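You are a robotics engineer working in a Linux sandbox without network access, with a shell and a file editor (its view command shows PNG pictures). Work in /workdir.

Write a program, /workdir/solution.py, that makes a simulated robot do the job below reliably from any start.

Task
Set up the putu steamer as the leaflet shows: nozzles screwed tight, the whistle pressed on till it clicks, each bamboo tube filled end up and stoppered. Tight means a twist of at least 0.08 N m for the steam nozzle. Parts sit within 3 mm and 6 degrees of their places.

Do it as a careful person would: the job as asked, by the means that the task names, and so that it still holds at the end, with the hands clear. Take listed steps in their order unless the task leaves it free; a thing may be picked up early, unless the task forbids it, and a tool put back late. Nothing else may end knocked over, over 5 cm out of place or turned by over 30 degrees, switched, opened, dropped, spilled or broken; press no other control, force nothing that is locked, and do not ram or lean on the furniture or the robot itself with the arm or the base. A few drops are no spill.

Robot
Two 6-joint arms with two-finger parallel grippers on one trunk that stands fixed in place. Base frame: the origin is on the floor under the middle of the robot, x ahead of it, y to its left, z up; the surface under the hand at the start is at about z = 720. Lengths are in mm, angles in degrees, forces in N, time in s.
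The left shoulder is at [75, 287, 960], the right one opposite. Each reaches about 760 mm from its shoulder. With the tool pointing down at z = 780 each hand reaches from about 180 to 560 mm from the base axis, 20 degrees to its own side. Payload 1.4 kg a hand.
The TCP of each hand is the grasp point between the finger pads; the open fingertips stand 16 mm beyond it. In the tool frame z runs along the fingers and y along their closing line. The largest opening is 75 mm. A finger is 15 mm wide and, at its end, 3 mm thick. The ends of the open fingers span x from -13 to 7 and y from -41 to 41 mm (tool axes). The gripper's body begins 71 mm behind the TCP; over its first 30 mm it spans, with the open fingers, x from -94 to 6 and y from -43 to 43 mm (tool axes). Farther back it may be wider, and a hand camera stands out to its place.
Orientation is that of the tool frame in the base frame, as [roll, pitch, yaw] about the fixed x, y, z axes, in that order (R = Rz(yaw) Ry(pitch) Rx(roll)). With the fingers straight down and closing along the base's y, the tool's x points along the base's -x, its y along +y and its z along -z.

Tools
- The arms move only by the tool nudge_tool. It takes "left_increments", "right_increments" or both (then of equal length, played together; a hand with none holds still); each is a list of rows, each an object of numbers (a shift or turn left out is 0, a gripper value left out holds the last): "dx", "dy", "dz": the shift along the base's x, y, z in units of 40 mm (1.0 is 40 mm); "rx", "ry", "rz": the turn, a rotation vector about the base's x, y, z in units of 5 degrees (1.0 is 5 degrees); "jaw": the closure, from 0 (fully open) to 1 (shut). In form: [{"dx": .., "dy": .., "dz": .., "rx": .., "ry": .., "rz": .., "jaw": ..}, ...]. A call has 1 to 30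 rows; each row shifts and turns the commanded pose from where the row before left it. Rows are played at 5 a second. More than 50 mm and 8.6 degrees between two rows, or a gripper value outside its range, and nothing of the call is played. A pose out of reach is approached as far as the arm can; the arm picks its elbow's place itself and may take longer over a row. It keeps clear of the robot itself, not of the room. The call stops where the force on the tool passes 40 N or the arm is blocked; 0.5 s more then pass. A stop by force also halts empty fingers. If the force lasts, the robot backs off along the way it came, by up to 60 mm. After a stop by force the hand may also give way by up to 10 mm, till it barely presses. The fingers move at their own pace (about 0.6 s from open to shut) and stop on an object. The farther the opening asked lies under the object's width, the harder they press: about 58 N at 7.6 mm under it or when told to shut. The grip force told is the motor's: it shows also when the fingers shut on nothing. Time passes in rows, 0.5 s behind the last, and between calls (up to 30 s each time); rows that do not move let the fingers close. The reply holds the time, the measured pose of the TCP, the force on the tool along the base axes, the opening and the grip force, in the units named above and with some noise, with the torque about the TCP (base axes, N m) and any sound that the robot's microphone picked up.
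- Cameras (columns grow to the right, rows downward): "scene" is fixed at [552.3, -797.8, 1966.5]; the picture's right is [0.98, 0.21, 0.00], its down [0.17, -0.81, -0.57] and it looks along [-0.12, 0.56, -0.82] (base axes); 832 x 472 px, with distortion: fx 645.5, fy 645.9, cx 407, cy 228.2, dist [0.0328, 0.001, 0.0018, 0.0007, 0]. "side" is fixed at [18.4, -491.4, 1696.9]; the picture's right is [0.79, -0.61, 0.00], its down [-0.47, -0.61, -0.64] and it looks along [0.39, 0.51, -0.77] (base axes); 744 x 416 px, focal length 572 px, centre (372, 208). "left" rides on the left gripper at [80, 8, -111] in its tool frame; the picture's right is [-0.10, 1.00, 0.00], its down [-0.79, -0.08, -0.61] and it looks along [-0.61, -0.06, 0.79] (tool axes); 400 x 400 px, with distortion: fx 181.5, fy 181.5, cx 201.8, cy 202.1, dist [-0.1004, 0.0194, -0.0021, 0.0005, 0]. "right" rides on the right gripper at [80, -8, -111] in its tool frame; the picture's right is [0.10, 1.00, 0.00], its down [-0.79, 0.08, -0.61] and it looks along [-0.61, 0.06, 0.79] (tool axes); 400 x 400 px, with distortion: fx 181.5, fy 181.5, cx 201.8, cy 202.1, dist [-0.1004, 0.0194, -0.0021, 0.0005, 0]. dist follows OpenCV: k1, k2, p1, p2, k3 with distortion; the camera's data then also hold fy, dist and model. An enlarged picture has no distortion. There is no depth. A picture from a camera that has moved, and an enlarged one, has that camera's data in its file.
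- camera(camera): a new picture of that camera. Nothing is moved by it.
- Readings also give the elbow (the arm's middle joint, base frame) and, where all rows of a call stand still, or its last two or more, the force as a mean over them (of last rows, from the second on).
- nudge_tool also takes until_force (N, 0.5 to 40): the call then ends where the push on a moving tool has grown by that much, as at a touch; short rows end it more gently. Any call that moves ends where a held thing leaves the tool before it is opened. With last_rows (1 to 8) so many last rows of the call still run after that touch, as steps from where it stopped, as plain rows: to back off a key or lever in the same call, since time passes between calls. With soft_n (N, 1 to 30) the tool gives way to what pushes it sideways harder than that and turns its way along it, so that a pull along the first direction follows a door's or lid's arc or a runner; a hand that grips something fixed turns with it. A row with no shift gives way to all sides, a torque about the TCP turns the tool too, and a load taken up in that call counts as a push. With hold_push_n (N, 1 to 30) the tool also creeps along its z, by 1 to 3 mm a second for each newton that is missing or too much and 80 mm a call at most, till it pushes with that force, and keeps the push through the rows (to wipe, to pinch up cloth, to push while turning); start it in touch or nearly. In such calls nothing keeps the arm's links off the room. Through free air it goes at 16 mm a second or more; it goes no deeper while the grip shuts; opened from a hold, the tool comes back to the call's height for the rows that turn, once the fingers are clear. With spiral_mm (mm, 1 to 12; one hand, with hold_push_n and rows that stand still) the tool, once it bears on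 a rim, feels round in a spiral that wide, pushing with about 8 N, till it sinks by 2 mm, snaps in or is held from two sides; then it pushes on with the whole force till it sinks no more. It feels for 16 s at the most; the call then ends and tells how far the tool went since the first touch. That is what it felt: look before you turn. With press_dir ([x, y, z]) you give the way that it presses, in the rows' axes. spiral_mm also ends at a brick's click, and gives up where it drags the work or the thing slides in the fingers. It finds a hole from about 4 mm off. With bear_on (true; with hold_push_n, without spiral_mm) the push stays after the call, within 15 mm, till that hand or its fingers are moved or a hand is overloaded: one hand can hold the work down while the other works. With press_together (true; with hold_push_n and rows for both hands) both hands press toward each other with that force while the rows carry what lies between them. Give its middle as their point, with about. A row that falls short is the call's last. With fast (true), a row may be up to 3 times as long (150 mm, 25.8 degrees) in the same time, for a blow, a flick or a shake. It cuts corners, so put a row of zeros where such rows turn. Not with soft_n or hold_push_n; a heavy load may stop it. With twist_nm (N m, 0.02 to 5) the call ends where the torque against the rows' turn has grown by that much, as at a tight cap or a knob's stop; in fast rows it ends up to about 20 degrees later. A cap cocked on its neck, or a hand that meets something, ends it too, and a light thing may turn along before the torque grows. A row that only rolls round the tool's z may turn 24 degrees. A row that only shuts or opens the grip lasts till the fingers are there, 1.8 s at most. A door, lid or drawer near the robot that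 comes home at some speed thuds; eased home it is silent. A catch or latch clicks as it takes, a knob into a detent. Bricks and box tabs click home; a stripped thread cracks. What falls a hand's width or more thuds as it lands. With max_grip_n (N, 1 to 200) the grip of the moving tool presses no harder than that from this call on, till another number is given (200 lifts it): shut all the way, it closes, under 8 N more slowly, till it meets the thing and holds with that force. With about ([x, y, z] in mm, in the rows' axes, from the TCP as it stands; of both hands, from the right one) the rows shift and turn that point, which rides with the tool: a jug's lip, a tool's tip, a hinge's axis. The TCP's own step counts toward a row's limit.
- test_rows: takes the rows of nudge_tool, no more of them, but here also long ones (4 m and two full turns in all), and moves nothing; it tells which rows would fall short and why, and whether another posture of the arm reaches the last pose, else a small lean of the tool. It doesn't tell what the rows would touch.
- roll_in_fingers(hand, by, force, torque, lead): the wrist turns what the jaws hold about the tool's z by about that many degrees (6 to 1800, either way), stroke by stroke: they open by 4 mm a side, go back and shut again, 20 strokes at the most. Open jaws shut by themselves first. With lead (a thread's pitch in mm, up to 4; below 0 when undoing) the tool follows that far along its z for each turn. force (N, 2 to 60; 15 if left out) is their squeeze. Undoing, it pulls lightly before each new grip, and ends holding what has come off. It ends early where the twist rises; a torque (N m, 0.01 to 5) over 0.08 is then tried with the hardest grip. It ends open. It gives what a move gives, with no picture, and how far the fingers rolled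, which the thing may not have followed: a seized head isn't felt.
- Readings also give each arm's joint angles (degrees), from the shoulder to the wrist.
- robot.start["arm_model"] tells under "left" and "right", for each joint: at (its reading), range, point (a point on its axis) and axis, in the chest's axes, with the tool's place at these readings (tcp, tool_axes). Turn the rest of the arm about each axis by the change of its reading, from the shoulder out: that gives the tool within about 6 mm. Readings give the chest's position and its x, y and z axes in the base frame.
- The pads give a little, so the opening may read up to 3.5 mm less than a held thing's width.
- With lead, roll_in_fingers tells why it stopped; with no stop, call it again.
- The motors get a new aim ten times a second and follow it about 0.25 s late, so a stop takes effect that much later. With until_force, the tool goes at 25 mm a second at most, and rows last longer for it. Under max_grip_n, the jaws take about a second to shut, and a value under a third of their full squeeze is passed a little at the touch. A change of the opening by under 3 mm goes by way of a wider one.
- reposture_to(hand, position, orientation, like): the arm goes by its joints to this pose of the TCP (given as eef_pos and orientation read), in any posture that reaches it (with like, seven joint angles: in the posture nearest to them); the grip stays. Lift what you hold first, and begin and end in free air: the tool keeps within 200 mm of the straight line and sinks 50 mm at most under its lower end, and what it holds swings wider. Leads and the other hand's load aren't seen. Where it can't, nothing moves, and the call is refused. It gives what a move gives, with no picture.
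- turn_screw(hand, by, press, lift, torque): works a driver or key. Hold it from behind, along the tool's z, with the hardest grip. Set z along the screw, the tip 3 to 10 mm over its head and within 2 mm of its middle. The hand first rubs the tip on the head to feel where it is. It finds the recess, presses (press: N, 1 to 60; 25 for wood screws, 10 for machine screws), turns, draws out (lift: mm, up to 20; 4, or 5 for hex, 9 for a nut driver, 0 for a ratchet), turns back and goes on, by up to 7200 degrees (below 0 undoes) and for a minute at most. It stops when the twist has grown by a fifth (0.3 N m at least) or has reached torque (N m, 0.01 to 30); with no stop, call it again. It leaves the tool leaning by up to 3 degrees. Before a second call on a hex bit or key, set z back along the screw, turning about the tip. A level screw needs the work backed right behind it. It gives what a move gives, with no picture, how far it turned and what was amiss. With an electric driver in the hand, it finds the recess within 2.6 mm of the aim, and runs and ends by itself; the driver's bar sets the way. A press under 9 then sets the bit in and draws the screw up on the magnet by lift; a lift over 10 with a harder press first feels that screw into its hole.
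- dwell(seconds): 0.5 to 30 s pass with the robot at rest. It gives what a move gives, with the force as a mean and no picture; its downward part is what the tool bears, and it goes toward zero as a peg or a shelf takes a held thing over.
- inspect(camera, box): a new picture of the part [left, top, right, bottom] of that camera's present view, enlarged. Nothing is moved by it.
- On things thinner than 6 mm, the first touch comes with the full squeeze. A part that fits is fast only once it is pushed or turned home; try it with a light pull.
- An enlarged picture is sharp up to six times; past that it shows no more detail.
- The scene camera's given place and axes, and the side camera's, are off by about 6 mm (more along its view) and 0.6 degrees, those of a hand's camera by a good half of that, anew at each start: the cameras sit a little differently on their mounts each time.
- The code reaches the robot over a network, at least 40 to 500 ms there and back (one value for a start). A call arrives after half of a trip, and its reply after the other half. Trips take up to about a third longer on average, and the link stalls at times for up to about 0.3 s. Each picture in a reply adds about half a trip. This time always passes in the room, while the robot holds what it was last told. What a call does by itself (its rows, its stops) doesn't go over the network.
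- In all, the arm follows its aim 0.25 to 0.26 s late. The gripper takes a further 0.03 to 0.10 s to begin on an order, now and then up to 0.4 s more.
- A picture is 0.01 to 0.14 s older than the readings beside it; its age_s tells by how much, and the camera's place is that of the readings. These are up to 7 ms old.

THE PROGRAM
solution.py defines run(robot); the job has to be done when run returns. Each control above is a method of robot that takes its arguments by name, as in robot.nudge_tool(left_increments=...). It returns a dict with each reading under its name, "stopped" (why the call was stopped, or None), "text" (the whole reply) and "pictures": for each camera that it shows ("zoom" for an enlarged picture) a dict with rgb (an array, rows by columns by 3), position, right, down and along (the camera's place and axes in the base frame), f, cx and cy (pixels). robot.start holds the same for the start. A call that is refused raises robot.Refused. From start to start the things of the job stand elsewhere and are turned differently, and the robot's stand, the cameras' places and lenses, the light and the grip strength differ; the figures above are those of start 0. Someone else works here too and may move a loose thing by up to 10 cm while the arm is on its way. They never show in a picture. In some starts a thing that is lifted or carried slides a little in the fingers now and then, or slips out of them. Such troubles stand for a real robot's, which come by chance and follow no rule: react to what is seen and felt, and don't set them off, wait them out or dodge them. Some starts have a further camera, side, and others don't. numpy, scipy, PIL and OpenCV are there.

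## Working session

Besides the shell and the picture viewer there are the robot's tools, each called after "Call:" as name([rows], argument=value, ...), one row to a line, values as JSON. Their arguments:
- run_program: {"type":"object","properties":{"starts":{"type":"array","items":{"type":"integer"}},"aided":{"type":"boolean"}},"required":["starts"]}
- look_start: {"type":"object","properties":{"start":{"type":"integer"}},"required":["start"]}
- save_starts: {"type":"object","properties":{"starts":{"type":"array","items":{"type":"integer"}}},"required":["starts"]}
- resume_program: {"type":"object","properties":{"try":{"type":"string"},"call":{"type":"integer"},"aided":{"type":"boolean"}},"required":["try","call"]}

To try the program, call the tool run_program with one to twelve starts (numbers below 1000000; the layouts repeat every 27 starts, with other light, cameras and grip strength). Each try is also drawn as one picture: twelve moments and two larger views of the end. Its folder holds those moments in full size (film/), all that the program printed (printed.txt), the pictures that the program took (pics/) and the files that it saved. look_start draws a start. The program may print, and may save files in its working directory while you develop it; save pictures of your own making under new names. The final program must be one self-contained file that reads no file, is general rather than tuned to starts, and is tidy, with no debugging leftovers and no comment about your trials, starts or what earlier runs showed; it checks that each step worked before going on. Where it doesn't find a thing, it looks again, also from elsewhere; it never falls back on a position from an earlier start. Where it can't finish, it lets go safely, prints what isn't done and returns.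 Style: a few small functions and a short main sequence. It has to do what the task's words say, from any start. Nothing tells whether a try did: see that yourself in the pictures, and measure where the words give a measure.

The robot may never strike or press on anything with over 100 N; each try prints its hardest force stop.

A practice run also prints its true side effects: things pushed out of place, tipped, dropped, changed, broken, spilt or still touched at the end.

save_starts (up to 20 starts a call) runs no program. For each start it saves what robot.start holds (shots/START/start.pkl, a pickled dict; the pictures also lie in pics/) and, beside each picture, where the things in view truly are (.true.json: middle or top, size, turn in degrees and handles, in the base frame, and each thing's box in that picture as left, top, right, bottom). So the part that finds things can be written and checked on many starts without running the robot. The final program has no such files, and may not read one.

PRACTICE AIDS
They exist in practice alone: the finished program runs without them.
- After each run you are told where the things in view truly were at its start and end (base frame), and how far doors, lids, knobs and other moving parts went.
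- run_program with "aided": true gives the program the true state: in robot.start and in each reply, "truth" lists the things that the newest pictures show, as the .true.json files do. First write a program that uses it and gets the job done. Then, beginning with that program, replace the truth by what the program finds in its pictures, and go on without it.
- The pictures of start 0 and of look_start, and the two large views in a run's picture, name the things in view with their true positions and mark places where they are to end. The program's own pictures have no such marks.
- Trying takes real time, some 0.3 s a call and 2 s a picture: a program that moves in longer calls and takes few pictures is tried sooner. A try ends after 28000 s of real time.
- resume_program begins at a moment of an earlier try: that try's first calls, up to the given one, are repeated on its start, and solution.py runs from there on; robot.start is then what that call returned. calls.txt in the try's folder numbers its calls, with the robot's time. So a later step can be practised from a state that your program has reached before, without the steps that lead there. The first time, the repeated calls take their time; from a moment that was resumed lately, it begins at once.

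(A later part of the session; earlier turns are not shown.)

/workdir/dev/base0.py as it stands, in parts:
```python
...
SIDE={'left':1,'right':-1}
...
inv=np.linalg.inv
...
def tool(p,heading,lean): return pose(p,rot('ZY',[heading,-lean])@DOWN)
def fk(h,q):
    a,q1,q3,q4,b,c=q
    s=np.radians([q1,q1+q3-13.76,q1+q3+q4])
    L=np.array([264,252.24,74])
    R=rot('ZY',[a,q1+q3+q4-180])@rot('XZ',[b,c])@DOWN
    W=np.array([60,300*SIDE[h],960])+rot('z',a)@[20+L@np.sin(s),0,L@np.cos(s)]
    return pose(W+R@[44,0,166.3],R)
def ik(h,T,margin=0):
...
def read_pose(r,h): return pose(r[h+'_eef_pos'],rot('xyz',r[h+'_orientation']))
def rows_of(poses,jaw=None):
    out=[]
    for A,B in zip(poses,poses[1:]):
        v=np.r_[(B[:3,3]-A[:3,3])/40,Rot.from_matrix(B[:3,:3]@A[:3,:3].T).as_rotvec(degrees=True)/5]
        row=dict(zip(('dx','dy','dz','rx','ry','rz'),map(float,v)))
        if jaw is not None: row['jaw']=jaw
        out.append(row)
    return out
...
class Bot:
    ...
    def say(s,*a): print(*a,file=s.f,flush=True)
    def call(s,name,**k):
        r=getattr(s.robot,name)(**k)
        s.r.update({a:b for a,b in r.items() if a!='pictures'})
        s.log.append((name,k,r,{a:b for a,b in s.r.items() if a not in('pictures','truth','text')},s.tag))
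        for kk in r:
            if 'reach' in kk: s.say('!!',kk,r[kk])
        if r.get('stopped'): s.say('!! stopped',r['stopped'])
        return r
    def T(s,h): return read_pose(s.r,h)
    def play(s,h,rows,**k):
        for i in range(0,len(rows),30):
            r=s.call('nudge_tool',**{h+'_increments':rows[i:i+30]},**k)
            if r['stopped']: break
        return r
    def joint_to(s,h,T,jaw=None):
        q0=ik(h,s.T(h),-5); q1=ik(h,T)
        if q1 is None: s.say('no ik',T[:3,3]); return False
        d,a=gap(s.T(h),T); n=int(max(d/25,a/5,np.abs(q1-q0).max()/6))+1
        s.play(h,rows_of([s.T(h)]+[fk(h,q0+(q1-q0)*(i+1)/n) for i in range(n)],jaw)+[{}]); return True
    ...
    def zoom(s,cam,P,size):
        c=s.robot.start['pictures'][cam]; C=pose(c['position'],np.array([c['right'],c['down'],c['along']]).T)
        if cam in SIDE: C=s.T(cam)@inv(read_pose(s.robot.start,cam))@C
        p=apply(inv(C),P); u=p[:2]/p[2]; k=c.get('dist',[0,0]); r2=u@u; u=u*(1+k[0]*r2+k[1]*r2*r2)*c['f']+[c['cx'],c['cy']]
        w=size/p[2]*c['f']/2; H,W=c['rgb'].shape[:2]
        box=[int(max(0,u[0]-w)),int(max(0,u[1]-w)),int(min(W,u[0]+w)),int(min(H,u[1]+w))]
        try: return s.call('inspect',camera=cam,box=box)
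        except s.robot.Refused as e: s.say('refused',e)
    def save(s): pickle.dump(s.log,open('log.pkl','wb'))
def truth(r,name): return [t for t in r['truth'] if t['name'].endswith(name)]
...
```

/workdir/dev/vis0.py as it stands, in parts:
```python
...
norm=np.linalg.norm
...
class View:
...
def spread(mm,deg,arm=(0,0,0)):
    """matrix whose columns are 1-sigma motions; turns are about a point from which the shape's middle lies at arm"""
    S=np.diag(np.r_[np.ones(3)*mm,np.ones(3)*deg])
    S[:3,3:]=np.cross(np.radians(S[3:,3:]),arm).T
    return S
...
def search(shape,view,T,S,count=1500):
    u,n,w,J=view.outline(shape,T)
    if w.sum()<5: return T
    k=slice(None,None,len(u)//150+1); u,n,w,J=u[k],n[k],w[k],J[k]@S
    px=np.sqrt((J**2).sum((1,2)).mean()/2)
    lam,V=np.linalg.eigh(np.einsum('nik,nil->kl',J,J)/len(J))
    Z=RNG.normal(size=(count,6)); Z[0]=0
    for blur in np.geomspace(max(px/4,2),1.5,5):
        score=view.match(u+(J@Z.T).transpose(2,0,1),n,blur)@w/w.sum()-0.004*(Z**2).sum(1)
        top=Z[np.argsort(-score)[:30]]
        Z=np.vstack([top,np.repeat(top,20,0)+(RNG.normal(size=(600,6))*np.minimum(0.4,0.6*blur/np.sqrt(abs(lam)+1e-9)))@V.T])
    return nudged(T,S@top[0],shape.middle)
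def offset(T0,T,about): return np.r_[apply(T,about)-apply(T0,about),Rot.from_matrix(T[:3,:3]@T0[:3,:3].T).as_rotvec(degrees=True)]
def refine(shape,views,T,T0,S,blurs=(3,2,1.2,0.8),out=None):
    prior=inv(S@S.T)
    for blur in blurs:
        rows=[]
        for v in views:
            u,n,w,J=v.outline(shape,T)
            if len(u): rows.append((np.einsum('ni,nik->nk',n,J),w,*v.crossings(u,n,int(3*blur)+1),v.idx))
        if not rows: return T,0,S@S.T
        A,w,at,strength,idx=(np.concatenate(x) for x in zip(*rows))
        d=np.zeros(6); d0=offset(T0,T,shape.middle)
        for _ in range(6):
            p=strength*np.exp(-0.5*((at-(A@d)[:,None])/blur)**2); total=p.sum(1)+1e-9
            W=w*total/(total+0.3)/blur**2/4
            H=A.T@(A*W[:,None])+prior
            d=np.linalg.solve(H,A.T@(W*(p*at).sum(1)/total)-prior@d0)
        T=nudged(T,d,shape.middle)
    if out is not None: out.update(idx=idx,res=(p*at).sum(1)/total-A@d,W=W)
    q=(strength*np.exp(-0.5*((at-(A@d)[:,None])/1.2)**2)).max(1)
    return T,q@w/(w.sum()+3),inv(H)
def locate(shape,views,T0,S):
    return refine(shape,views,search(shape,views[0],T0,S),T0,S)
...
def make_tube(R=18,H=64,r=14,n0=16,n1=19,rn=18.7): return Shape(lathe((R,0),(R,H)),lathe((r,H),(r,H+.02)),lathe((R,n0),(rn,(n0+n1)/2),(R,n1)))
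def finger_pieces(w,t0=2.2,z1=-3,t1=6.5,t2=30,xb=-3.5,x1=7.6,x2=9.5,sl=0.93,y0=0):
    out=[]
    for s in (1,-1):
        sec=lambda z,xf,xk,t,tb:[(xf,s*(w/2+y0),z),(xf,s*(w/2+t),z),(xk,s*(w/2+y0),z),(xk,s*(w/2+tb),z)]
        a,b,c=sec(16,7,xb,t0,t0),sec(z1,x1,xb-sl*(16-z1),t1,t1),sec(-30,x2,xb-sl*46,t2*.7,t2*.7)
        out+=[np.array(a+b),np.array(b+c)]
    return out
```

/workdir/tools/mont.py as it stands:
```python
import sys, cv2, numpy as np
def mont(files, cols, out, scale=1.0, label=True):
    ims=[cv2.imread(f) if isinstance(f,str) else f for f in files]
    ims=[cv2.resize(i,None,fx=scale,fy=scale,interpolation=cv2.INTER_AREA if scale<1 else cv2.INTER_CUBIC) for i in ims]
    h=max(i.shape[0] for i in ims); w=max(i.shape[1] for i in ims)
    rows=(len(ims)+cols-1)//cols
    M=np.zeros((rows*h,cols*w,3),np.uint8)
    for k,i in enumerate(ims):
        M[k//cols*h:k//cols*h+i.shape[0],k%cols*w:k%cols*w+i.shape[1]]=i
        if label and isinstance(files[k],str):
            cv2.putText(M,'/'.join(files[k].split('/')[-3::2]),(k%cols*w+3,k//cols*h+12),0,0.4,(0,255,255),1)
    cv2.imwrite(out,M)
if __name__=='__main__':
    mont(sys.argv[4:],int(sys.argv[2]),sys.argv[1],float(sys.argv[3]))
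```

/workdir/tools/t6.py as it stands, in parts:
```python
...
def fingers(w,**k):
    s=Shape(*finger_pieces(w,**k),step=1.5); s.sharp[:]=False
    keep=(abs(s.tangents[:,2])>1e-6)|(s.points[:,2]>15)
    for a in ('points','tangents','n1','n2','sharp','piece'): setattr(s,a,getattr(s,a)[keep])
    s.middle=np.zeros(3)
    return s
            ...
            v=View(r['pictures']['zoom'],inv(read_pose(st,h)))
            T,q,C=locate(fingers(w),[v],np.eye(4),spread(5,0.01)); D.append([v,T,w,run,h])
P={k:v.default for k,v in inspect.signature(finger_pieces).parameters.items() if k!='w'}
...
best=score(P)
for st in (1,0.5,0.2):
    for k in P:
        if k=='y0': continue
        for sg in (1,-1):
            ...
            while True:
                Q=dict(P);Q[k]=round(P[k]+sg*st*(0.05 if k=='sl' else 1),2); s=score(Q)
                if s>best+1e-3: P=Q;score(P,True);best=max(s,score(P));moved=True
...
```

View /workdir/v/a.png

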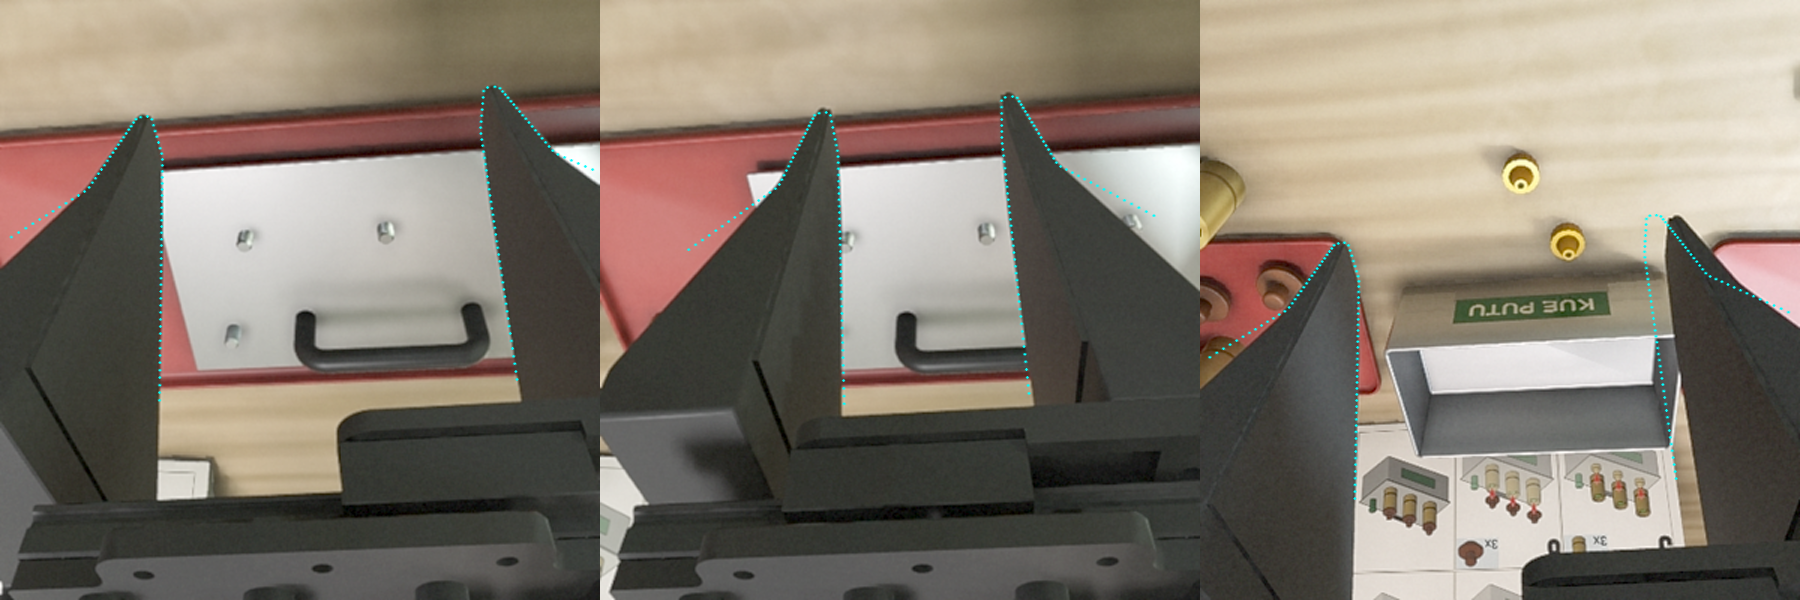

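```bash
cd /workdir && python3 - <<'EOF'
s=open('dev/vis0.py').read()
s=s[:s.index('def finger_pieces')]+'''def finger_pieces(w,t0=2.6,z1=-11,t1=7.2,t2=17.5,xb=-3.5,x1=7.4,x2=9,sl=0.9,y0=0,sp=0.02,x0=7):
    out=[]
    for s in (1,-1):
        sec=lambda z,xf,xk,t,tb:[(xf,s*(w/2+y0+sp*(16-z)),z),(xf,s*(w/2+y0+t),z),(xk,s*(w/2+y0+sp*(16-z)),z),(xk,s*(w/2+y0+tb),z)]
        a,b,c=sec(16,x0,xb,t0,t0),sec(z1,x1,xb-sl*(16-z1),t1,t1),sec(-30,x2,xb-sl*46,t2,t2)
        out+=[np.array(a+b),np.array(b+c)]
    return out
'''
open('dev/vis0.py','w').write(s)
s=open('tools/t6.py').read()
s=s.replace("spread(5,0.01)","spread(6,0.01)").replace("if k=='y0': continue","if k in('y0','x0','sl'): continue").replace("0.05 if k=='sl'","0.025 if k=='sp'").replace("1),2); s=score","1),3); s=score").replace("(1,0.5,0.2)","(0.5,0.2)")
s+='''
O=[]
for st in range(14):
    d=pickle.load(open(f'shots/{st}/start.pkl','rb'))
    for h in SIDE:
        p=dict(d['pictures'][h]); K=np.array([[p['f'],0,p['cx']-.5],[0,p['f'],p['cy']-.5],[0,0,1]]); p['rgb']=cv2.undistort(p['rgb'],K,p['dist'])
        v=View(p,inv(read_pose(d,h))); T,q,C=locate(fingers(75,**P),[v],np.eye(4),spread(6,.01)); o=offset(np.eye(4),inv(T),[0,0,0])[:3]; O.append(o)
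        if st in (0,1,8): print(st,h,'%.2f'%q,o,v.T[:3,:3].T@o)
print(np.mean(O,0),np.std(O,0),np.std(O@v.T[:3,:3],0))
'''
open('tools/t6.py','w').write(s)
EOF
OMP_NUM_THREADS=1 python3 tools/t6.py
```

```text
0.8407014717340546 {'t0': 2.6, 'z1': -13.0, 't1': 7.4, 't2': 13.0, 'xb': -3.5, 'x1': 7.9, 'x2': 9.3, 'sl': 0.9, 'y0': 0, 'sp': 0.038, 'x0': 7}
006_start1 left 75.0 [-1.49 -2.47  0.74  0.04 -0.   -0.11]
006_start1 left 38.0 [-1.51 -2.45  0.04  0.06  0.04 -0.15]
006_start1 left 75.0 [-1.08 -2.72  0.29  0.05 -0.02 -0.11]
006_start1 right 75.0 [ 3.62 -4.56 -3.89  0.14  0.01 -0.04]
006_start1 right 38.0 [ 3.99 -4.44 -3.59  0.14  0.06  0.08]
006_start1 right 74.8 [ 4.34 -4.28 -3.73  0.16  0.   -0.05]
004_start0 left 75.0 [-5.36 -0.55 10.14  0.01 -0.04 -0.05]
004_start0 right 75.0 [ 2.69  2.35  0.07  0.12  0.01 -0.04]
004_start1 left 75.0 [-1.48 -2.43  0.58  0.17  0.02 -0.13]
004_start1 right 75.0 [ 4.24 -4.64 -3.21  0.07  0.02 -0.01]
004_start8 left 75.0 [ 4.35 -1.76  0.29  0.21  0.01 -0.16]
004_start8 right 75.0 [ 4.84 -1.42 -0.69  0.    0.05  0.  ]
0 left 0.89 [-5.16 -0.63 10.77] [-0.14 -2.48 11.7 ]
0 right 0.78 [2.61 2.35 1.05] [ 2.59 -2.51 -0.62]
1 left 0.79 [-1.73 -2.33  1.83] [-2.15  0.42  2.63]
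1 right 0.86 [ 4.   -4.43 -1.65] [-4.01 -2.48 -4.01]
8 left 0.85 [ 4.22 -1.85  1.66] [-2.26 -4.19 -1.15]
8 right 0.84 [ 4.56 -1.37  0.92] [-0.93 -4.26 -2.13]
[ 0.9  -0.43  0.9 ] [3.33 1.96 3.72] [2.08 2.34 4.36]
```

```bash
cd /workdir && cat > solution.py <<'EOF'
import sys; sys.path.insert(0,'/workdir/dev')
from base0 import *
def run(robot):
    b=Bot(robot); h='left'
    aim=[b.T(h)]
    def go(T,n=1,jaw=None,**k):
        q0,q1=ik(h,aim[0],-5),ik(h,T)
        r=b.play(h,rows_of([fk(h,q0+(q1-q0)*i/n) for i in range(n+1)],jaw)+[{},{}],**k); aim[0]=T
        b.say(T[:3,3],b.T(h)[:3,3]-T[:3,3],'dq',q1-ik(h,b.T(h),-5),r.get('left_mean force'),r['left_wrist_torque'],r['left_width'],r['left_gripper_force'],[ (k,r[k]) for k in r if not k.startswith(('left_','right_','chest','left joints')) and k not in ('text','truth','pictures','clock','stopped')])
        b.log[-1][3]['aim']=T
    try:
        for hd in (0,40):
            go(tool([480,130,900],hd,35),15,jaw=0.9)
            go(tool([380,330,900],hd,35),15,jaw=0.9)
            for z in (780,750,744,741,738,735,732,728,724,720,715,724,732,738,744,780):
                go(tool([380,330,z],hd,35),6 if z==780 else 1)
        go(tool([380,330,800],0,35),10,jaw=1,max_grip_n=8)
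        go(tool([380,330,800],0,35),1,jaw=.5)
        go(tool([380,330,800],0,35),1,jaw=1,max_grip_n=4)
    finally: b.save()
EOF
cat > tools/t7.py <<'EOF'
import sys; sys.path[:0]=['/workdir/dev','/workdir/tools']
from vis0 import *
def ray(s,c,u):
    p=pickle.load(open(f'shots/{s}/start.pkl','rb'))['pictures'][c]; K=np.array([[p['f'],0,p['cx']],[0,p['f'],p['cy']],[0,0,1]])
    x=cv2.undistortPoints(np.float32([[u]]),K,p.get('dist',np.zeros(5)))[0,0]; d=np.array([p['right'],p['down'],p['along']]).T@[*x,1]
    return p['position'],d/norm(d)
def tri(*rs):
    A=sum(np.eye(3)-np.outer(d,d) for o,d in rs); return np.linalg.solve(A,sum((np.eye(3)-np.outer(d,d))@o for o,d in rs))
def onz(r,z): return r[0]+r[1]*(z-r[0][2])/r[1][2]
print('shelf front-left top',tri(ray(1,'scene',(1425-832,265)),ray(3,'scene',(1466-832,781-472)),ray(4,'scene',(658,1278-944)),ray(11,'scene',(1374-832,905-472))))
print('shelf front-left bottom',tri(ray(3,'scene',(1457-832,804-472)),ray(4,'scene',(654,1298-944)),ray(6,'scene',(611,1700-1416))))
print('shelf back-left top',tri(ray(1,'scene',(1506-832,208)),ray(3,'scene',(1629-832,786-472)),ray(4,'scene',(765,1230-944)),ray(11,'scene',(1547-832,922-472))))
print('leaflet top',tri(ray(0,'scene',(604,116)),ray(0,'side',(438,47))),tri(ray(0,'scene',(615,272)),ray(0,'side',(611,151))),'bottom',onz(ray(0,'side',(529,280)),720),onz(ray(0,'scene',(510,340)),720),onz(ray(0,'scene',(514,188)),720))
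print('table',[onz(ray(0,'scene',u),720) for u in [(233,445),(654,78),(530,440)]],[onz(ray(5,'scene',u),720) for u in [(1063-832,1388-944),(1238-832,1023-944)]])
print('cabinet front at table height', onz(ray(3,'scene',(1270-832,598-472)),720), onz(ray(3,'scene',(1346-832,599-472)),720),onz(ray(2,'scene',(508,502-472)),720))
EOF
python3 tools/t7.py
```

```text
shelf front-left top [180.81 440.67 863.2 ]
shelf front-left bottom [181.28 453.57 819.62]
shelf back-left top [-84.51 430.58 846.03]
leaflet top [754.21 227.02 994.61] [ 779.45 -178.44 1010.18] bottom [ 653.79 -190.02  720.  ] [ 643.4  -189.39  720.  ] [605.35 215.07 720.  ]
table [array([ 154.73, -512.53,  720.  ]), array([938.91, 681.91, 720.  ]), array([ 704.41, -386.71,  720.  ])] [array([ 252.78, -611.47,  720.  ]), array([238.62, 573.01, 720.  ])]
cabinet front at table height [ 470.58 -461.01  720.  ] [ 211.41 -455.95  720.  ] [ 950.19 -615.4   720.  ]
```

Call:
run_program(starts=[7], aided=true)

```text
start 7: the program ran to its end; ended at 66 s after 39 calls; force stops 4, the hardest at 55 N; side effects: none; picture: runs/007_start7/film.png
truly, at the start (base frame, mm): putu boiler middle [563.0, -10.0, 760.0], turned -85.0 degrees; boiler lid middle [513.0, 351.0, 750.0], turned -87.0 degrees; bamboo tube middle [373.0, -160.0, 752.0], turned -25.0 degrees; wooden stopper middle [497.0, -206.0, 740.0], turned -90.0 degrees; bamboo tube middle [577.0, -284.0, 756.0], turned -90.0 degrees; wooden stopper middle [497.0, -284.0, 740.0], turned -90.0 degrees; bamboo tube middle [582.0, -348.0, 756.0], turned 159.0 degrees; wooden stopper middle [497.0, -362.0, 740.0], turned -90.0 degrees; steam nozzle middle [397.0, -98.0, 733.0], turned -84.0 degrees; steam nozzle middle [562.0,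 158.0, 737.0], turned 158.0 degrees; steam nozzle middle [436.0, 40.0, 733.0], turned -52.0 degrees; steam whistle middle [490.0, -424.0, 742.0], turned 14.0 degrees; red putu tray middle [515.0, 306.0, 726.0], turned -87.0 degrees
truly, at the end (base frame, mm): putu boiler middle [563.0, -10.0, 760.0], turned -85.0 degrees; boiler lid middle [513.0, 351.0, 750.0], turned -87.0 degrees; bamboo tube middle [373.0, -160.0, 752.0], turned -25.0 degrees; wooden stopper middle [497.0, -206.0, 740.0], turned -90.0 degrees; bamboo tube middle [577.0, -284.0, 756.0], turned -90.0 degrees; wooden stopper middle [497.0, -284.0, 740.0], turned -90.0 degrees; bamboo tube middle [582.0, -348.0, 756.0], turned 159.0 degrees; wooden stopper middle [497.0, -362.0, 740.0], turned -90.0 degrees; steam nozzle middle [397.0, -98.0, 733.0], turned -84.0 degrees; steam nozzle middle [562.0, 158.0, 737.0], turned 158.0 degrees; steam nozzle middle [436.0, 40.0, 733.0], turned -52.0 degrees; steam whistle middle [490.0, -424.0, 742.0], turned 14.0 degrees; red putu tray middle [515.0, 306.0, 726.0], turned -87.0 degrees
```

```bash
cd /workdir && cat runs/007_start7/log.txt | tr -s ' '
```

```text
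[480. 130. 900.] [-1.3 -0.1 1.6] dq [-0.05 0.15 0.33 -0.83 0.22 -0.54] [-0.02, -0.09, 0.99] [-0.04, 0.04, -0.03] 8.2 0.0 []
[380. 330. 900.] [-1.8 -0.8 0.4] dq [ 0.22 0.2 0.1 -0.67 -0.33 -0.41] [1.41, -0.14, 0.01] [0.04, 0.05, 0.03] 8.2 0.0 []
[380. 330. 780.] [-1.2 0.1 0.9] dq [ 0.04 0.41 -0.15 -0.34 -0.19 -0.11] [0.15, -0.3, 1.02] [0.02, 0.0, 0.0] 8.2 0.1 []
[380. 330. 750.] [-1.7 0.9 -0.2] dq [-0.12 0.15 -0.21 -0.12 -0.17 -0.06] [-0.69, -0.16, 1.14] [0.01, -0.01, 0.05] 8.2 0.0 []
[380. 330. 744.] [-1.7 0. -0.3] dq [ 0.06 0.12 -0.24 -0.07 -0.21 -0.12] [-0.32, -0.27, 1.79] [-0.01, -0.01, -0.03] 8.2 0.0 []
[380. 330. 741.] [-2. 0.8 0.3] dq [-0.09 0.33 -0.1 -0.61 -0.2 -0.07] [-0.91, -0.1, 1.1] [-0.01, 0.01, 0.02] 8.2 0.0 []
[380. 330. 738.] [-1.9 0.6 1.1] dq [-0.05 0.54 -0.17 -0.65 -0.21 -0.11] [-4.41, 0.1, 10.77] [-0.07, 0.09, -0.01] 8.0 0.0 []
[380. 330. 735.] [-2.1 0.5 3.4] dq [-0.06 1.21 -0.32 -1.08 -0.14 -0.02] [-10.96, -0.25, 26.31] [-0.11, 0.24, -0.05] 8.0 0.1 []
!! stopped stopped in row 2 (left hand): the force on the tool passed its limit at 45 N (the readings are from after the stop); the commanded pose is now the measured one
[380. 330. 732.] [-2. 0.3 6.9] dq [-0.08 2.21 -0.31 -2.1 -0.03 -0. ] None [-0.1, 0.13, -0.03] 8.0 0.0 [('stops so far', '1, the hardest at 45 N'), ('stopped in row 2 (left hand)', 'the force on the tool passed its limit at 45 N (the readings are from after the stop); the commanded pose is now the measured one')]
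[380. 330. 728.] [-2.3 0.5 9.5] dq [-0.1 3. -0.32 -2.98 -0.08 -0.06] [-14.79, -0.32, 34.45] [-0.24, 0.18, -0.04] 8.0 0.1 [('stops so far', '1, the hardest at 45 N')]
!! stopped stopped in row 2 (left hand): the force on the tool passed its limit at 55 N (the readings are from after the stop); the commanded pose is now the measured one
[380. 330. 724.] [-2.4 0.7 14. ] dq [-0.13 4.31 -0.49 -4.01 -0.11 -0.13] None [-0.14, 0.2, -0.08] 8.0 0.0 [('stops so far', '2, the hardest at 55 N'), ('stopped in row 2 (left hand)', 'the force on the tool passed its limit at 55 N (the readings are from after the stop); the commanded pose is now the measured one')]
!! stopped stopped in row 2 (left hand): the force on the tool passed its limit at 46 N (the readings are from after the stop); the commanded pose is now the measured one
[380. 330. 720.] [-2.3 1.2 18.7] dq [-0.29 5.68 -0.43 -5.56 0.07 0.02] None [-0.12, 0.14, -0.02] 8.0 0.1 [('stops so far', '3, the hardest at 55 N'), ('stopped in row 2 (left hand)', 'the force on the tool passed its limit at 46 N (the readings are from after the stop); the commanded pose is now the measured one')]
!! stopped stopped in row 3 (left hand): the force on the tool passed its limit at 45 N (the readings are from after the stop); the commanded pose is now the measured one
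[380. 330. 715.] [-2.2 0.8 24. ] dq [-0.23 7.19 -0.81 -6.38 0.06 -0.06] [-18.9, -0.46, 40.41] [-0.09, 0.09, -0.04] 8.0 0.1 [('stops so far', '4, the hardest at 55 N'), ('stopped in row 3 (left hand)', 'the force on the tool passed its limit at 45 N (the readings are from after the stop); the commanded pose is now the measured one')]
[380. 330. 724.] [-2.2 0.9 20.7] dq [-0.21 6.2 -0.4 -6. -0.03 -0.14] [0.68, 0.16, -1.55] [0.01, -0.02, -0.02] 8.2 0.0 [('stops so far', '4, the hardest at 55 N')]
[380. 330. 732.] [-1.6 1.4 20.5] dq [-0.37 5.99 -0.03 -6.18 0.16 -0.01] [-0.37, -0.43, -1.55] [0.02, 0.0, 0.01] 8.2 0.1 [('stops so far', '4, the hardest at 55 N')]
[380. 330. 738.] [-1.7 1.6 21. ] dq [-0.34 6.07 0. -6.18 -0. -0.13] [0.66, -0.13, -1.26] [0.01, -0.01, 0.05] 8.2 0.0 [('stops so far', '4, the hardest at 55 N')]
[380. 330. 744.] [-2.1 0.5 21.4] dq [-0.14 6.17 0.15 -6.51 -0.01 -0.12] [0.03, -0.12, -1.62] [0.0, -0.01, -0.01] 8.2 0.0 [('stops so far', '4, the hardest at 55 N')]
[380. 330. 780.] [-3.2 1.2 20.8] dq [-0.34 5.51 0.79 -6.51 0.09 -0.11] [0.21, -0.58, -1.5] [0.01, -0.01, 0.0] 8.2 0.0 [('stops so far', '4, the hardest at 55 N')]
[480. 130. 900.] [-1.3 1.6 23.9] dq [-0.27 1.38 3.41 -4.6 0.52 0.49] [-1.74, 1.2, -0.17] [-0.03, 0.0, -0.04] 8.2 0.1 [('stops so far', '4, the hardest at 55 N')]
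[380. 330. 900.] [-5.4 1.4 22.1] dq [-0.32 2.53 3.2 -6.29 0.14 -0.19] [1.67, 0.14, 0.64] [0.04, 0.01, 0.04] 8.2 0.2 [('stops so far', '4, the hardest at 55 N')]
[380. 330. 780.] [-3. 1.6 21.2] dq [-0.44 5. 0.95 -6.21 0.35 0.1 ] [-0.1, -0.05, 0.81] [0.02, 0.04, -0.03] 8.2 0.0 [('stops so far', '4, the hardest at 55 N')]
[380. 330. 750.] [-1. 3.4 21.7] dq [-0.74 5.34 0.71 -6.22 0.29 0.13] [-0.23, -0.46, 0.83] [0.02, -0.01, 0.02] 8.2 0.2 [('stops so far', '4, the hardest at 55 N')]
[380. 330. 744.] [-2.4 3.4 21.4] dq [-0.75 5.58 0.19 -5.9 0.34 0.24] [-0.93, -0.6, 0.53] [0.02, 0.0, 0.02] 8.2 0.1 [('stops so far', '4, the hardest at 55 N')]
[380. 330. 741.] [-2.5 2.1 21.5] dq [-0.5 5.64 0.22 -6.16 0.3 0.14] [-0.55, 0.28, 0.72] [0.0, 0.02, -0.02] 8.2 0.1 [('stops so far', '4, the hardest at 55 N')]
[380. 330. 738.] [-2.9 2.5 21.4] dq [-0.59 5.71 0.03 -6.01 0.33 0.22] [-0.57, 0.23, 1.37] [-0.02, 0.0, -0.02] 8.2 0.0 [('stops so far', '4, the hardest at 55 N')]
[380. 330. 735.] [-2.4 2.2 22. ] dq [-0.53 5.83 0.1 -6.23 0.3 0.16] [0.2, 0.46, 1.29] [0.0, 0.02, -0.01] 8.2 0.1 [('stops so far', '4, the hardest at 55 N')]
[380. 330. 732.] [-2.5 2. 22. ] dq [-0.54 5.88 0.06 -6.28 0.42 0.23] [-0.55, 0.41, 1.35] [0.01, 0.01, 0.01] 8.2 0.0 [('stops so far', '4, the hardest at 55 N')]
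[380. 330. 728.] [-3.2 1.6 21.6] dq [-0.45 5.92 -0.21 -6.08 0.38 0.15] [-0.32, 0.29, 1.34] [0.0, 0.04, 0.02] 8.2 0.1 [('stops so far', '4, the hardest at 55 N')]
[380. 330. 724.] [-2.9 2. 21.5] dq [-0.49 5.88 -0.18 -6.12 0.31 0.16] [-0.64, -0.1, 1.37] [0.01, 0.06, 0.01] 8.2 0.1 [('stops so far', '4, the hardest at 55 N')]
[380. 330. 720.] [-2.5 1.7 21.6] dq [-0.44 5.91 -0.32 -5.89 0.31 0.17] [-0.84, 0.07, 1.24] [-0.02, 0.0, 0.01] 8.2 0.0 [('stops so far', '4, the hardest at 55 N')]
[380. 330. 715.] [-3. 2. 23.1] dq [-0.35 6.33 -0.34 -6.5 0.04 0.18] [-4.56, -0.84, 9.62] [-0.05, 0.02, 0.0] 8.0 0.1 [('stops so far', '4, the hardest at 55 N')]
[380. 330. 724.] [-1.3 2.5 21. ] dq [-0.45 5.55 -0.11 -5.53 0.06 0.25] [0.69, -0.12, -1.49] [0.04, -0.03, -0.01] 8.2 0.0 [('stops so far', '4, the hardest at 55 N')]
[380. 330. 732.] [-2.2 1. 20.2] dq [-0.17 5.38 -0.04 -5.61 -0.01 -0.05] [0.5, 0.42, -1.35] [0.02, -0.03, 0.0] 8.2 0.0 [('stops so far', '4, the hardest at 55 N')]
[380. 330. 738.] [-2.4 1.4 20.6] dq [-0.26 5.47 -0.1 -5.46 0.05 0.09] [0.5, -0.04, -1.43] [0.03, 0.0, -0.01] 8.2 0.1 [('stops so far', '4, the hardest at 55 N')]
[380. 330. 744.] [-2.3 1.3 21.6] dq [-0.24 5.62 0.1 -5.83 0.04 0.07] [0.47, -0.27, -1.46] [-0.03, -0.04, -0.01] 8.2 0.1 [('stops so far', '4, the hardest at 55 N')]
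[380. 330. 780.] [-2. 1.4 21.1] dq [-0.25 4.78 1.14 -6.16 0.03 0.03] [-0.4, -0.04, -1.25] [0.02, -0.03, -0.01] 8.2 0.1 [('stops so far', '4, the hardest at 55 N')]
[380. 330. 800.] [-4.2 1. 20. ] dq [-0.23 5. 1.14 -6.53 -0.15 -0.28] [1.52, -0.43, -0.81] [0.01, 0.0, 0.02] 0.2 0.0 [('stops so far', '4, the hardest at 55 N')]
[380. 330. 800.] [-3.2 1.2 20.6] dq [-0.23 4.92 1.43 -6.74 -0.14 -0.12] [-0.56, -0.42, -0.73] [-0.01, 0.01, 0.03] 37.2 0.1 [('stops so far', '4, the hardest at 55 N')]
[380. 330. 800.] [-2.8 0.8 20.3] dq [-0.11 4.92 1.16 -6.16 -0.22 -0.15] [0.0, 0.02, 0.12] [0.02, -0.01, 0.0] 0.0 42.4 [('stops so far', '4, the hardest at 55 N')]
```

```bash
mkdir -p /workdir/src && cd /workdir && cat > src/a_geometry.py <<'EOF'
"""Sets up the putu steamer: lid, nozzles, whistle, bamboo tubes, stoppers.

Things are found and measured by fitting their outlines to the edges in pictures. Each arm
corrects its own readings from those fits, and a held part is steered to its place by sight.
Lengths are in mm and angles in degrees; a pose is a 4 x 4 matrix.
"""
from dataclasses import dataclass
from functools import cached_property, lru_cache
from itertools import product

import cv2
import numpy as np
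from numpy.linalg import inv, norm
from scipy.optimize import least_squares
from scipy.spatial import ConvexHull
from scipy.spatial.transform import Rotation

TABLE = 720.0
ORIGIN = np.zeros(3)
RNG = np.random.default_rng(0)


class Setback(Exception):
    """A step did not work out as it should."""


# ---------------------------------------------------------------- poses

def turn(axes, angles):
    return Rotation.from_euler(axes, angles, degrees=True).as_matrix()


def pose(place=ORIGIN, axes=np.eye(3)):
    T = np.eye(4)
    T[:3, :3], T[:3, 3] = axes, place
    return T


def apply(T, points):
    return np.asarray(points) @ T[:3, :3].T + T[:3, 3]


def raised(T, height):
    return pose((0, 0, height)) @ T


def offset(A, B, point=ORIGIN):
    """The shift of a point riding on A, and the turn, that take A to B."""
    spin = Rotation.from_matrix(B[:3, :3] @ A[:3, :3].T).as_rotvec(degrees=True)
    return np.r_[apply(B, point) - apply(A, point), spin]


def nudged(T, step, point=ORIGIN):
    """T after such a shift and turn."""
    centre, R = apply(T, point), Rotation.from_rotvec(step[3:], degrees=True).as_matrix()
    return pose(centre + step[:3] - R @ centre, R) @ T


def bearing(vector):
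    return np.degrees(np.arctan2(vector[1], vector[0]))


def tilt(T):
    return np.degrees(np.arccos(np.clip(T[2, 2], -1, 1)))


def spread(mm, degrees, lever=ORIGIN):
    """Likely errors of a pose, one a column; the turns act on it through a lever."""
    S = np.diag(np.r_[np.ones(3) * mm, np.ones(3) * degrees])
    S[:3, 3:] = np.cross(np.radians(S[3:, 3:]), lever).T
    return S


# ---------------------------------------------------------------- shapes

class Shape:
    """A body made of convex pieces, each given by its corners."""

    def __init__(self, *pieces, step=2.5, creases=True, shown=lambda a, b: True):
        self.planes, self.balls, edges = [], [], []
        for corners in pieces:
            hull = ConvexHull(corners)
            faces, centre = hull.equations, corners.mean(0)
            self.planes.append(np.unique(faces.round(6), axis=0))
            self.balls.append((centre, norm(corners - centre, axis=1).max()))
            for i, j in np.argwhere(hull.neighbors > np.arange(len(faces))[:, None]):
                normals = faces[i, :3], faces[hull.neighbors[i, j], :3]
                a, b = corners[np.delete(hull.simplices[i], j)]
                if np.dot(*normals) < 0.9999 and shown(a, b):
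                    n = max(1, round(norm(b - a) / step))
                    edges += [(a + (b - a) * (k + 0.5) / n, (b - a) / n, *normals) for k in range(n)]
        self.points, self.tangents, *self.normals = np.array(edges).transpose(1, 0, 2)
        self.sharp = creases & ((self.normals[0] * self.normals[1]).sum(1) < 0.7)
        self.corners = np.vstack(pieces)
        self.middle = (self.corners.min(0) + self.corners.max(0)) / 2
        self.size = 2 * norm(self.corners - self.middle, axis=1).max()

    def hides(self, points, eye, grown=-0.05):
        """For each point, whether the body stands between it and the eye."""
        hidden = np.zeros(len(points), bool)
        for faces in self.planes:
            rate = (eye - points) @ faces[:, :3].T + 1e-9
            t = (grown - points @ faces[:, :3].T - faces[:, 3]) / rate
            hidden |= np.where(rate < 0, t, 0).max(1, initial=0) < np.where(rate > 0, t, 1).min(1, initial=1)
        return hidden

    def outline(self, eye):
        """Indices of the edge points that the eye sees as silhouette or crease."""
        one, other = (((eye - self.points) * n).sum(1) > 0 for n in self.normals)
        i = np.flatnonzero((one != other) | (one & self.sharp))
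        return i[~self.hides(self.points[i], eye)]

    def gaps(self, centres, radii):
        """For each piece that is near, its distance from a set of balls."""
        return [((centres @ faces[:, :3].T + faces[:, 3]).max(1) - radii).min()
                for faces, (centre, reach) in zip(self.planes, self.balls)
                if (norm(centres - centre, axis=1) - radii).min() < reach + 30]


def lathe(*profile, at=ORIGIN, sides=40):
    """Corners of a round piece with this profile of (radius, height) pairs."""
    a = np.arange(sides) * 2 * np.pi / sides
    ring = np.c_[np.cos(a), np.sin(a), 0 * a] * (1 + (np.pi / sides) ** 2 / 4)
    return np.vstack([ring * r + (0, 0, z) for r, z in profile]) + at


def dome(radius, top, fillet):
    return [(radius - fillet * (1 - np.cos(a)), top - fillet * (1 - np.sin(a)))
            for a in np.radians([0, 30, 60, 90])]


def disc(radius, height, sides=40):
    return lathe((radius, height), (radius, height + 0.02), sides=sides)


def block(xs, ys, zs):
    return np.array(list(product(xs, ys, zs)), float)


def slab(half_x, half_y, zs, fillet):
    return np.vstack([lathe(*[(fillet, z) for z in zs], sides=12,
                            at=(i * (half_x - fillet), j * (half_y - fillet), 0))
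                      for i, j in product((1, -1), repeat=2)])


@lru_cache
def fingers(opening):
    """Both fingers in the tool's frame."""
    cuts = [block((-5.3, 5.2), (0, 2.6), [14.2]), block((-31.4, 6.1), (1.1, 7.4), [-14.8]),
            block((-46.7, 7.5), (1.7, 13), [-31.8]), block((-88, 9), (2.5, 24), [-52])]
    pieces = [(np.vstack(pair) + (0, opening / 2, 0)) * (1, side, 1)
              for side in (1, -1) for pair in zip(cuts, cuts[1:])]
    return Shape(*pieces, block((-94, 9), (-45, 45), (-90, -52)), step=1.5, creases=False,
                 shown=lambda a, b: min(a[2], b[2]) > -40 and (a[2] != b[2] or a[2] > 0))


STUDS = [(-28, 70, 0), (-28, 0, 0), (-28, -70, 0)]
PIPE = (36, -86, 0)
HANDLE = np.array([30, 0, 32])
SHAPES = {
    "boiler": Shape(slab(65, 110, (0, 79.5), 4), block((-65.2, -65.1), (-60, 60), (25, 55)), step=4),
    "lid": Shape(block((-68, 68), (-113, 113), (-0.01, 0)),
                 *[lathe((3.8, 0), (3.8, 8.5), (2.9, 10), at=stud, sides=16) for stud in STUDS],
                 lathe((4, 0), (4, 11), (3, 12), at=PIPE, sides=16),
                 *[lathe((5.5, 0), (5.5, 26), at=(30, y, 0), sides=16) for y in (45, -45)],
                 lathe((5.5, -39), (5.5, 39), sides=16) @ turn("x", 90) + HANDLE,
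                 shown=lambda a, b: min(a[2], b[2]) < 20 or norm(a - b) > 10),
    "nozzle": Shape(lathe((12.8, 0), (12.8, 12)), lathe((9, 12), (4.45, 26), sides=24), disc(2.5, 26, 12)),
    "whistle": Shape(lathe((8.95, 0), (8.95, 28)), lathe((10.95, 27.8), *dome(10.95, 36, 3)), disc(4, 36, 16)),
    "tube": Shape(lathe((18, 0), (18, 64)), disc(14, 64)),
    "stopper": Shape(lathe((13, 0), (13, 8)), lathe((20, 8), *dome(20, 14, 1)),
                     lathe((7, 14), (7, 22), sides=24), lathe((9, 22), *dome(9, 32, 2.8), sides=24)),
    "tray": Shape(slab(87.5, 170, (11, 11.02), 15), step=6),
    "leaflet": Shape(np.array([(x, y, z) for x, z in ((0, 0), (141, 265), (141, 264.9), (0.1, 0))
                               for y in (-210, 210)]), step=6),
    "stand": Shape(block((-90, 182), (-450, 450), (805, 862)), step=99),
}


@dataclass(eq=False)
class Thing:
    kind: str
    T: np.ndarray

    @property
    def shape(self):
        return SHAPES[self.kind]

    @property
    def middle(self):
        return apply(self.T, self.shape.middle)


EOF
cat > src/b_vision.py <<'EOF'
# ---------------------------------------------------------------- pictures

def camera_pose(picture):
    axes = np.array([picture["right"], picture["down"], picture["along"]]).T
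    return pose(picture["position"], Rotation.from_matrix(axes).as_matrix())


class View:
    """A picture without distortion, its camera's pose, and the (shape, pose) pairs in the way."""

    def __init__(self, picture, T, blockers=()):
        self.rgb, self.f, self.T, self.blockers = picture["rgb"], picture["f"], T, list(blockers)
        self.centre = np.array([picture["cx"], picture["cy"]]) - 0.5
        self.size = np.array(self.rgb.shape[1::-1])

    def project(self, points):
        p = (points - self.T[:3, 3]) @ self.T[:3, :3]
        return p[..., :2] / np.maximum(p[..., 2:], 1) * self.f + self.centre

    def sees(self, points):
        pixels = self.project(points)
        seen = ((pixels > 3) & (pixels < self.size - 4)).all(1)
        for shape, T in self.blockers:
            seen[seen] = ~shape.hides(apply(inv(T), points[seen]), apply(inv(T), self.T[:3, 3]), 0.4)
        return seen

    @cached_property
    def slopes(self):
        """Gradients of brightness and of two colour contrasts, in units of the picture's grain."""
        image = cv2.GaussianBlur(np.sqrt(self.rgb.astype(np.float32) + 4), (0, 0), 0.9)
        image = image @ np.float32([[1, 1, 1], [1, -1, 0], [0.5, 0.5, -1]]).T
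        dx, dy = cv2.Scharr(image, -1, 1, 0), cv2.Scharr(image, -1, 0, 1)
        grain = np.percentile(np.hypot(dx, dy)[::3, ::3], 40, axis=(0, 1))
        grain = np.float32(np.maximum(grain, (1.2, 0.5, 0.5)))
        return dx / grain, dy / grain

    @cached_property
    def edge_distances(self):
        """For eight directions, how far each pixel is from an edge that runs that way."""
        best = np.hypot(*self.slopes).argmax(2)[..., None]
        dx, dy = (np.take_along_axis(slope, best, 2)[..., 0] for slope in self.slopes)
        edge = cv2.Canny(np.int16(dx * 50), np.int16(dy * 50), 160, 250, L2gradient=True) > 0
        way = np.arctan2(dy, dx) * 8 / np.pi
        return np.array([cv2.distanceTransform(np.uint8(~(edge & (abs((way - k + 4) % 8 - 4) < 1))),
                                               cv2.DIST_L2, 3) for k in range(8)]).clip(0, 99)

    def outline(self, shape, T):
        """Visible edge points: places, normals in the picture, weights, and pixel motion per nudge."""
        i = shape.outline(apply(inv(T), self.T[:3, 3]))
        i = i[self.sees(apply(T, shape.points[i]))]
        points = apply(T, shape.points[i])
        pixels = self.project(points)
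        along = (self.project(points + 0.01 * shape.tangents[i] @ T[:3, :3].T) - pixels) * 100
        length = norm(along, axis=1) + 1e-9
        moves = [*np.eye(3), *(np.cross(np.radians(a), points - apply(T, shape.middle)) for a in np.eye(3))]
        motion = np.stack([self.project(points + 0.01 * move) - pixels for move in moves], 2) * 100
        return points, along[:, ::-1] * (1, -1) / length[:, None], np.minimum(length / 8, 1), motion

    def closeness(self, pixels, normals, blur):
        """From 0 to 1, how near these pixels lie to edges with these normals."""
        way = np.round(np.arctan2(normals[:, 1], normals[:, 0]) * 8 / np.pi).astype(int) % 8
        x, y = np.moveaxis(np.clip(pixels + 0.5, 0, self.size - 1).astype(int), -1, 0)
        return np.exp(-0.5 * (self.edge_distances[way, y, x] / blur) ** 2)

    def crossings(self, pixels, normals, reach):
        """Where, and how clearly, edges cross the normals within reach of these pixels."""
        steps = np.arange(-reach - 1.0, reach + 2)
        line = pixels[:, None] + steps[:, None] * normals[:, None]
        aside = (normals[:, ::-1] * (1, -1))[:, None]
        slope = np.mean([np.stack([cv2.remap(s, np.float32(line + k * aside), None, cv2.INTER_LINEAR)
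                                   for s in self.slopes], -1) for k in (-1.5, 0, 1.5)], 0)
        across = norm((slope * normals[:, None, None]).sum(-1), axis=-1)
        a, b, c = across[:, :-2], across[:, 1:-1], across[:, 2:]
        peak = (b > a) & (b >= c) & ((slope[:, 1:-1] ** 2).sum((2, 3)) < 1.3 * b * b + 2)
        return steps[1:-1] + peak * 0.5 * (c - a) / np.maximum(2 * b - a - c, 1e-6), peak * b**4 / (b**4 + 81)


def rough_fit(shape, view, T, S):
    """The pose within the errors S of T whose outline lies nearest to the picture's edges."""
    points, normals, weights, motion = view.outline(shape, T)
    if weights.sum() < 3:
        return T
    some = slice(None, None, len(points) // 150 + 1)
    pixels, normals, weights, motion = view.project(points[some]), normals[some], weights[some], motion[some] @ S
    power, ways = np.linalg.eigh(np.einsum("nik,nil->kl", motion, motion) / len(motion))
    tries = np.vstack([np.zeros(6), RNG.normal(size=(2500, 6))])
    for blur in np.geomspace(max(np.sqrt(power.sum()) / 6, 2), 1.5, 6):
        score = view.closeness(pixels + (motion @ tries.T).transpose(2, 0, 1), normals, blur) @ weights
        best = tries[np.argsort(0.004 * (tries**2).sum(1) - score / weights.sum())[:30]]
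        scatter = RNG.normal(size=(600, 6)) * np.minimum(0.4, 0.6 * blur / np.sqrt(abs(power) + 1e-9))
        tries = np.vstack([best, np.repeat(best, 20, 0) + scatter @ ways.T])
    return nudged(T, S @ best[0], shape.middle)


def fine_fit(shape, views, T, expected, S):
    """The pose near T that fits the edges best, the share of its outline found, and its covariance."""
    prior = inv(S @ S.T)
    for blur in (3, 2, 1.2, 0.8):
        found = []
        for view in views:
            points, normals, weights, motion = view.outline(shape, T)
            if len(points):
                found.append((np.einsum("ni,nik->nk", normals, motion), weights,
                              *view.crossings(view.project(points), normals, int(3 * blur) + 1)))
        if not found:
            return T, 0.0, S @ S.T
        motion, weights, places, clarity = (np.concatenate(x) for x in zip(*found))
        step, strayed = np.zeros(6), offset(expected, T, shape.middle)
        for _ in range(6):
            pull = clarity * np.exp(-0.5 * ((places - (motion @ step)[:, None]) / blur) ** 2)
            share = weights / (pull.sum(1) + 0.3) / (2 * blur) ** 2
            firmness = motion.T @ (motion * (share * pull.sum(1))[:, None]) + prior
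            step = np.linalg.solve(firmness, motion.T @ (share * (pull * places).sum(1)) - prior @ strayed)
        T = nudged(T, step, shape.middle)
    hits = (clarity * np.exp(-0.5 * ((places - (motion @ step)[:, None]) / 1.2) ** 2)).max(1)
    return T, hits @ weights / (weights.sum() + 2), inv(firmness)


def locate(shape, views, expected, S):
    """As fine_fit, begun both at the expected pose and at the result of a wider search."""
    starts = [expected] + [rough_fit(shape, views[0], expected, S * k) for k in (0.6, 1.2)]
    return max((fine_fit(shape, views, T, expected, S) for T in starts), key=lambda fit: fit[1])


EOF
cat > tools/dbg.py <<'EOF'
import cv2, numpy as np
def draw(view,items,scale=1,text=None,flip=True,gamma=1):
    im=cv2.resize(np.uint8(255*(view.rgb[:,:,::-1]/255)**gamma),None,fx=scale,fy=scale,interpolation=cv2.INTER_CUBIC)
    for k,(shape,T) in enumerate(items):
        u=view.project(view.outline(shape,T)[0])
        for p in (u+.5)*scale-.5: cv2.circle(im,tuple(int(round(x*16)) for x in p),6,[(255,255,0),(255,0,255),(0,255,0)][k%3],-1,cv2.LINE_AA,4)
    if flip and view.T[2,1]>0: im=im[::-1,::-1].copy()
    if text: cv2.putText(im,text,(4,16),0,0.5,(0,0,0),3); cv2.putText(im,text,(4,16),0,0.5,(0,255,255),1)
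    return im
EOF
cat > solution.py <<'EOF'
import sys; sys.path.insert(0,'/workdir/dev')
from base0 import *
def run(robot):
    b=Bot(robot)
    try:
        for h in SIDE:
            b.tag='park'; b.joint_to(h,tool([290,400*SIDE[h],985],20*SIDE[h],0)); b.tag='fingers'; b.call('inspect',camera=h,box=[110,110,290,290])
        b.tag='scene'; H,W=robot.start['pictures']['scene']['rgb'].shape[:2]
        b.call('inspect',camera='scene',box=[0,0,W,H])
        for i in range(3):
            for j in range(3): b.call('inspect',camera='scene',box=[int(W*.3*i),int(H*.3*j),int(W*(.3*i+.4)),int(H*(.3*j+.4))])
        for h in SIDE:
            s=SIDE[h]; b.tag='survey'
            for p,hd,ln in [((370,370*s,985),8*s,10),((350,160*s,990),-25*s,12)]:
                b.joint_to(h,tool(p,hd,ln),jaw=1)
                for box in ([0,0,400,400],[0,0,220,220],[180,0,400,220],[90,20,310,240]): b.call('inspect',camera=h,box=box)
            bo=np.array(truth(robot.start,'boiler')[0]['centre']); b.tag='boiler'
            for d,hd,ln in [([-110,140*s,130],-50*s,22),([-60,30*s,120],-20*s,25)]:
                if b.joint_to(h,tool(bo+d,hd,ln),jaw=0): b.zoom(h,bo,330)
            b.joint_to(h,tool([290,400*SIDE[h],985],20*SIDE[h],0))
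    finally: b.save()
EOF
```

```text
(no output)
```

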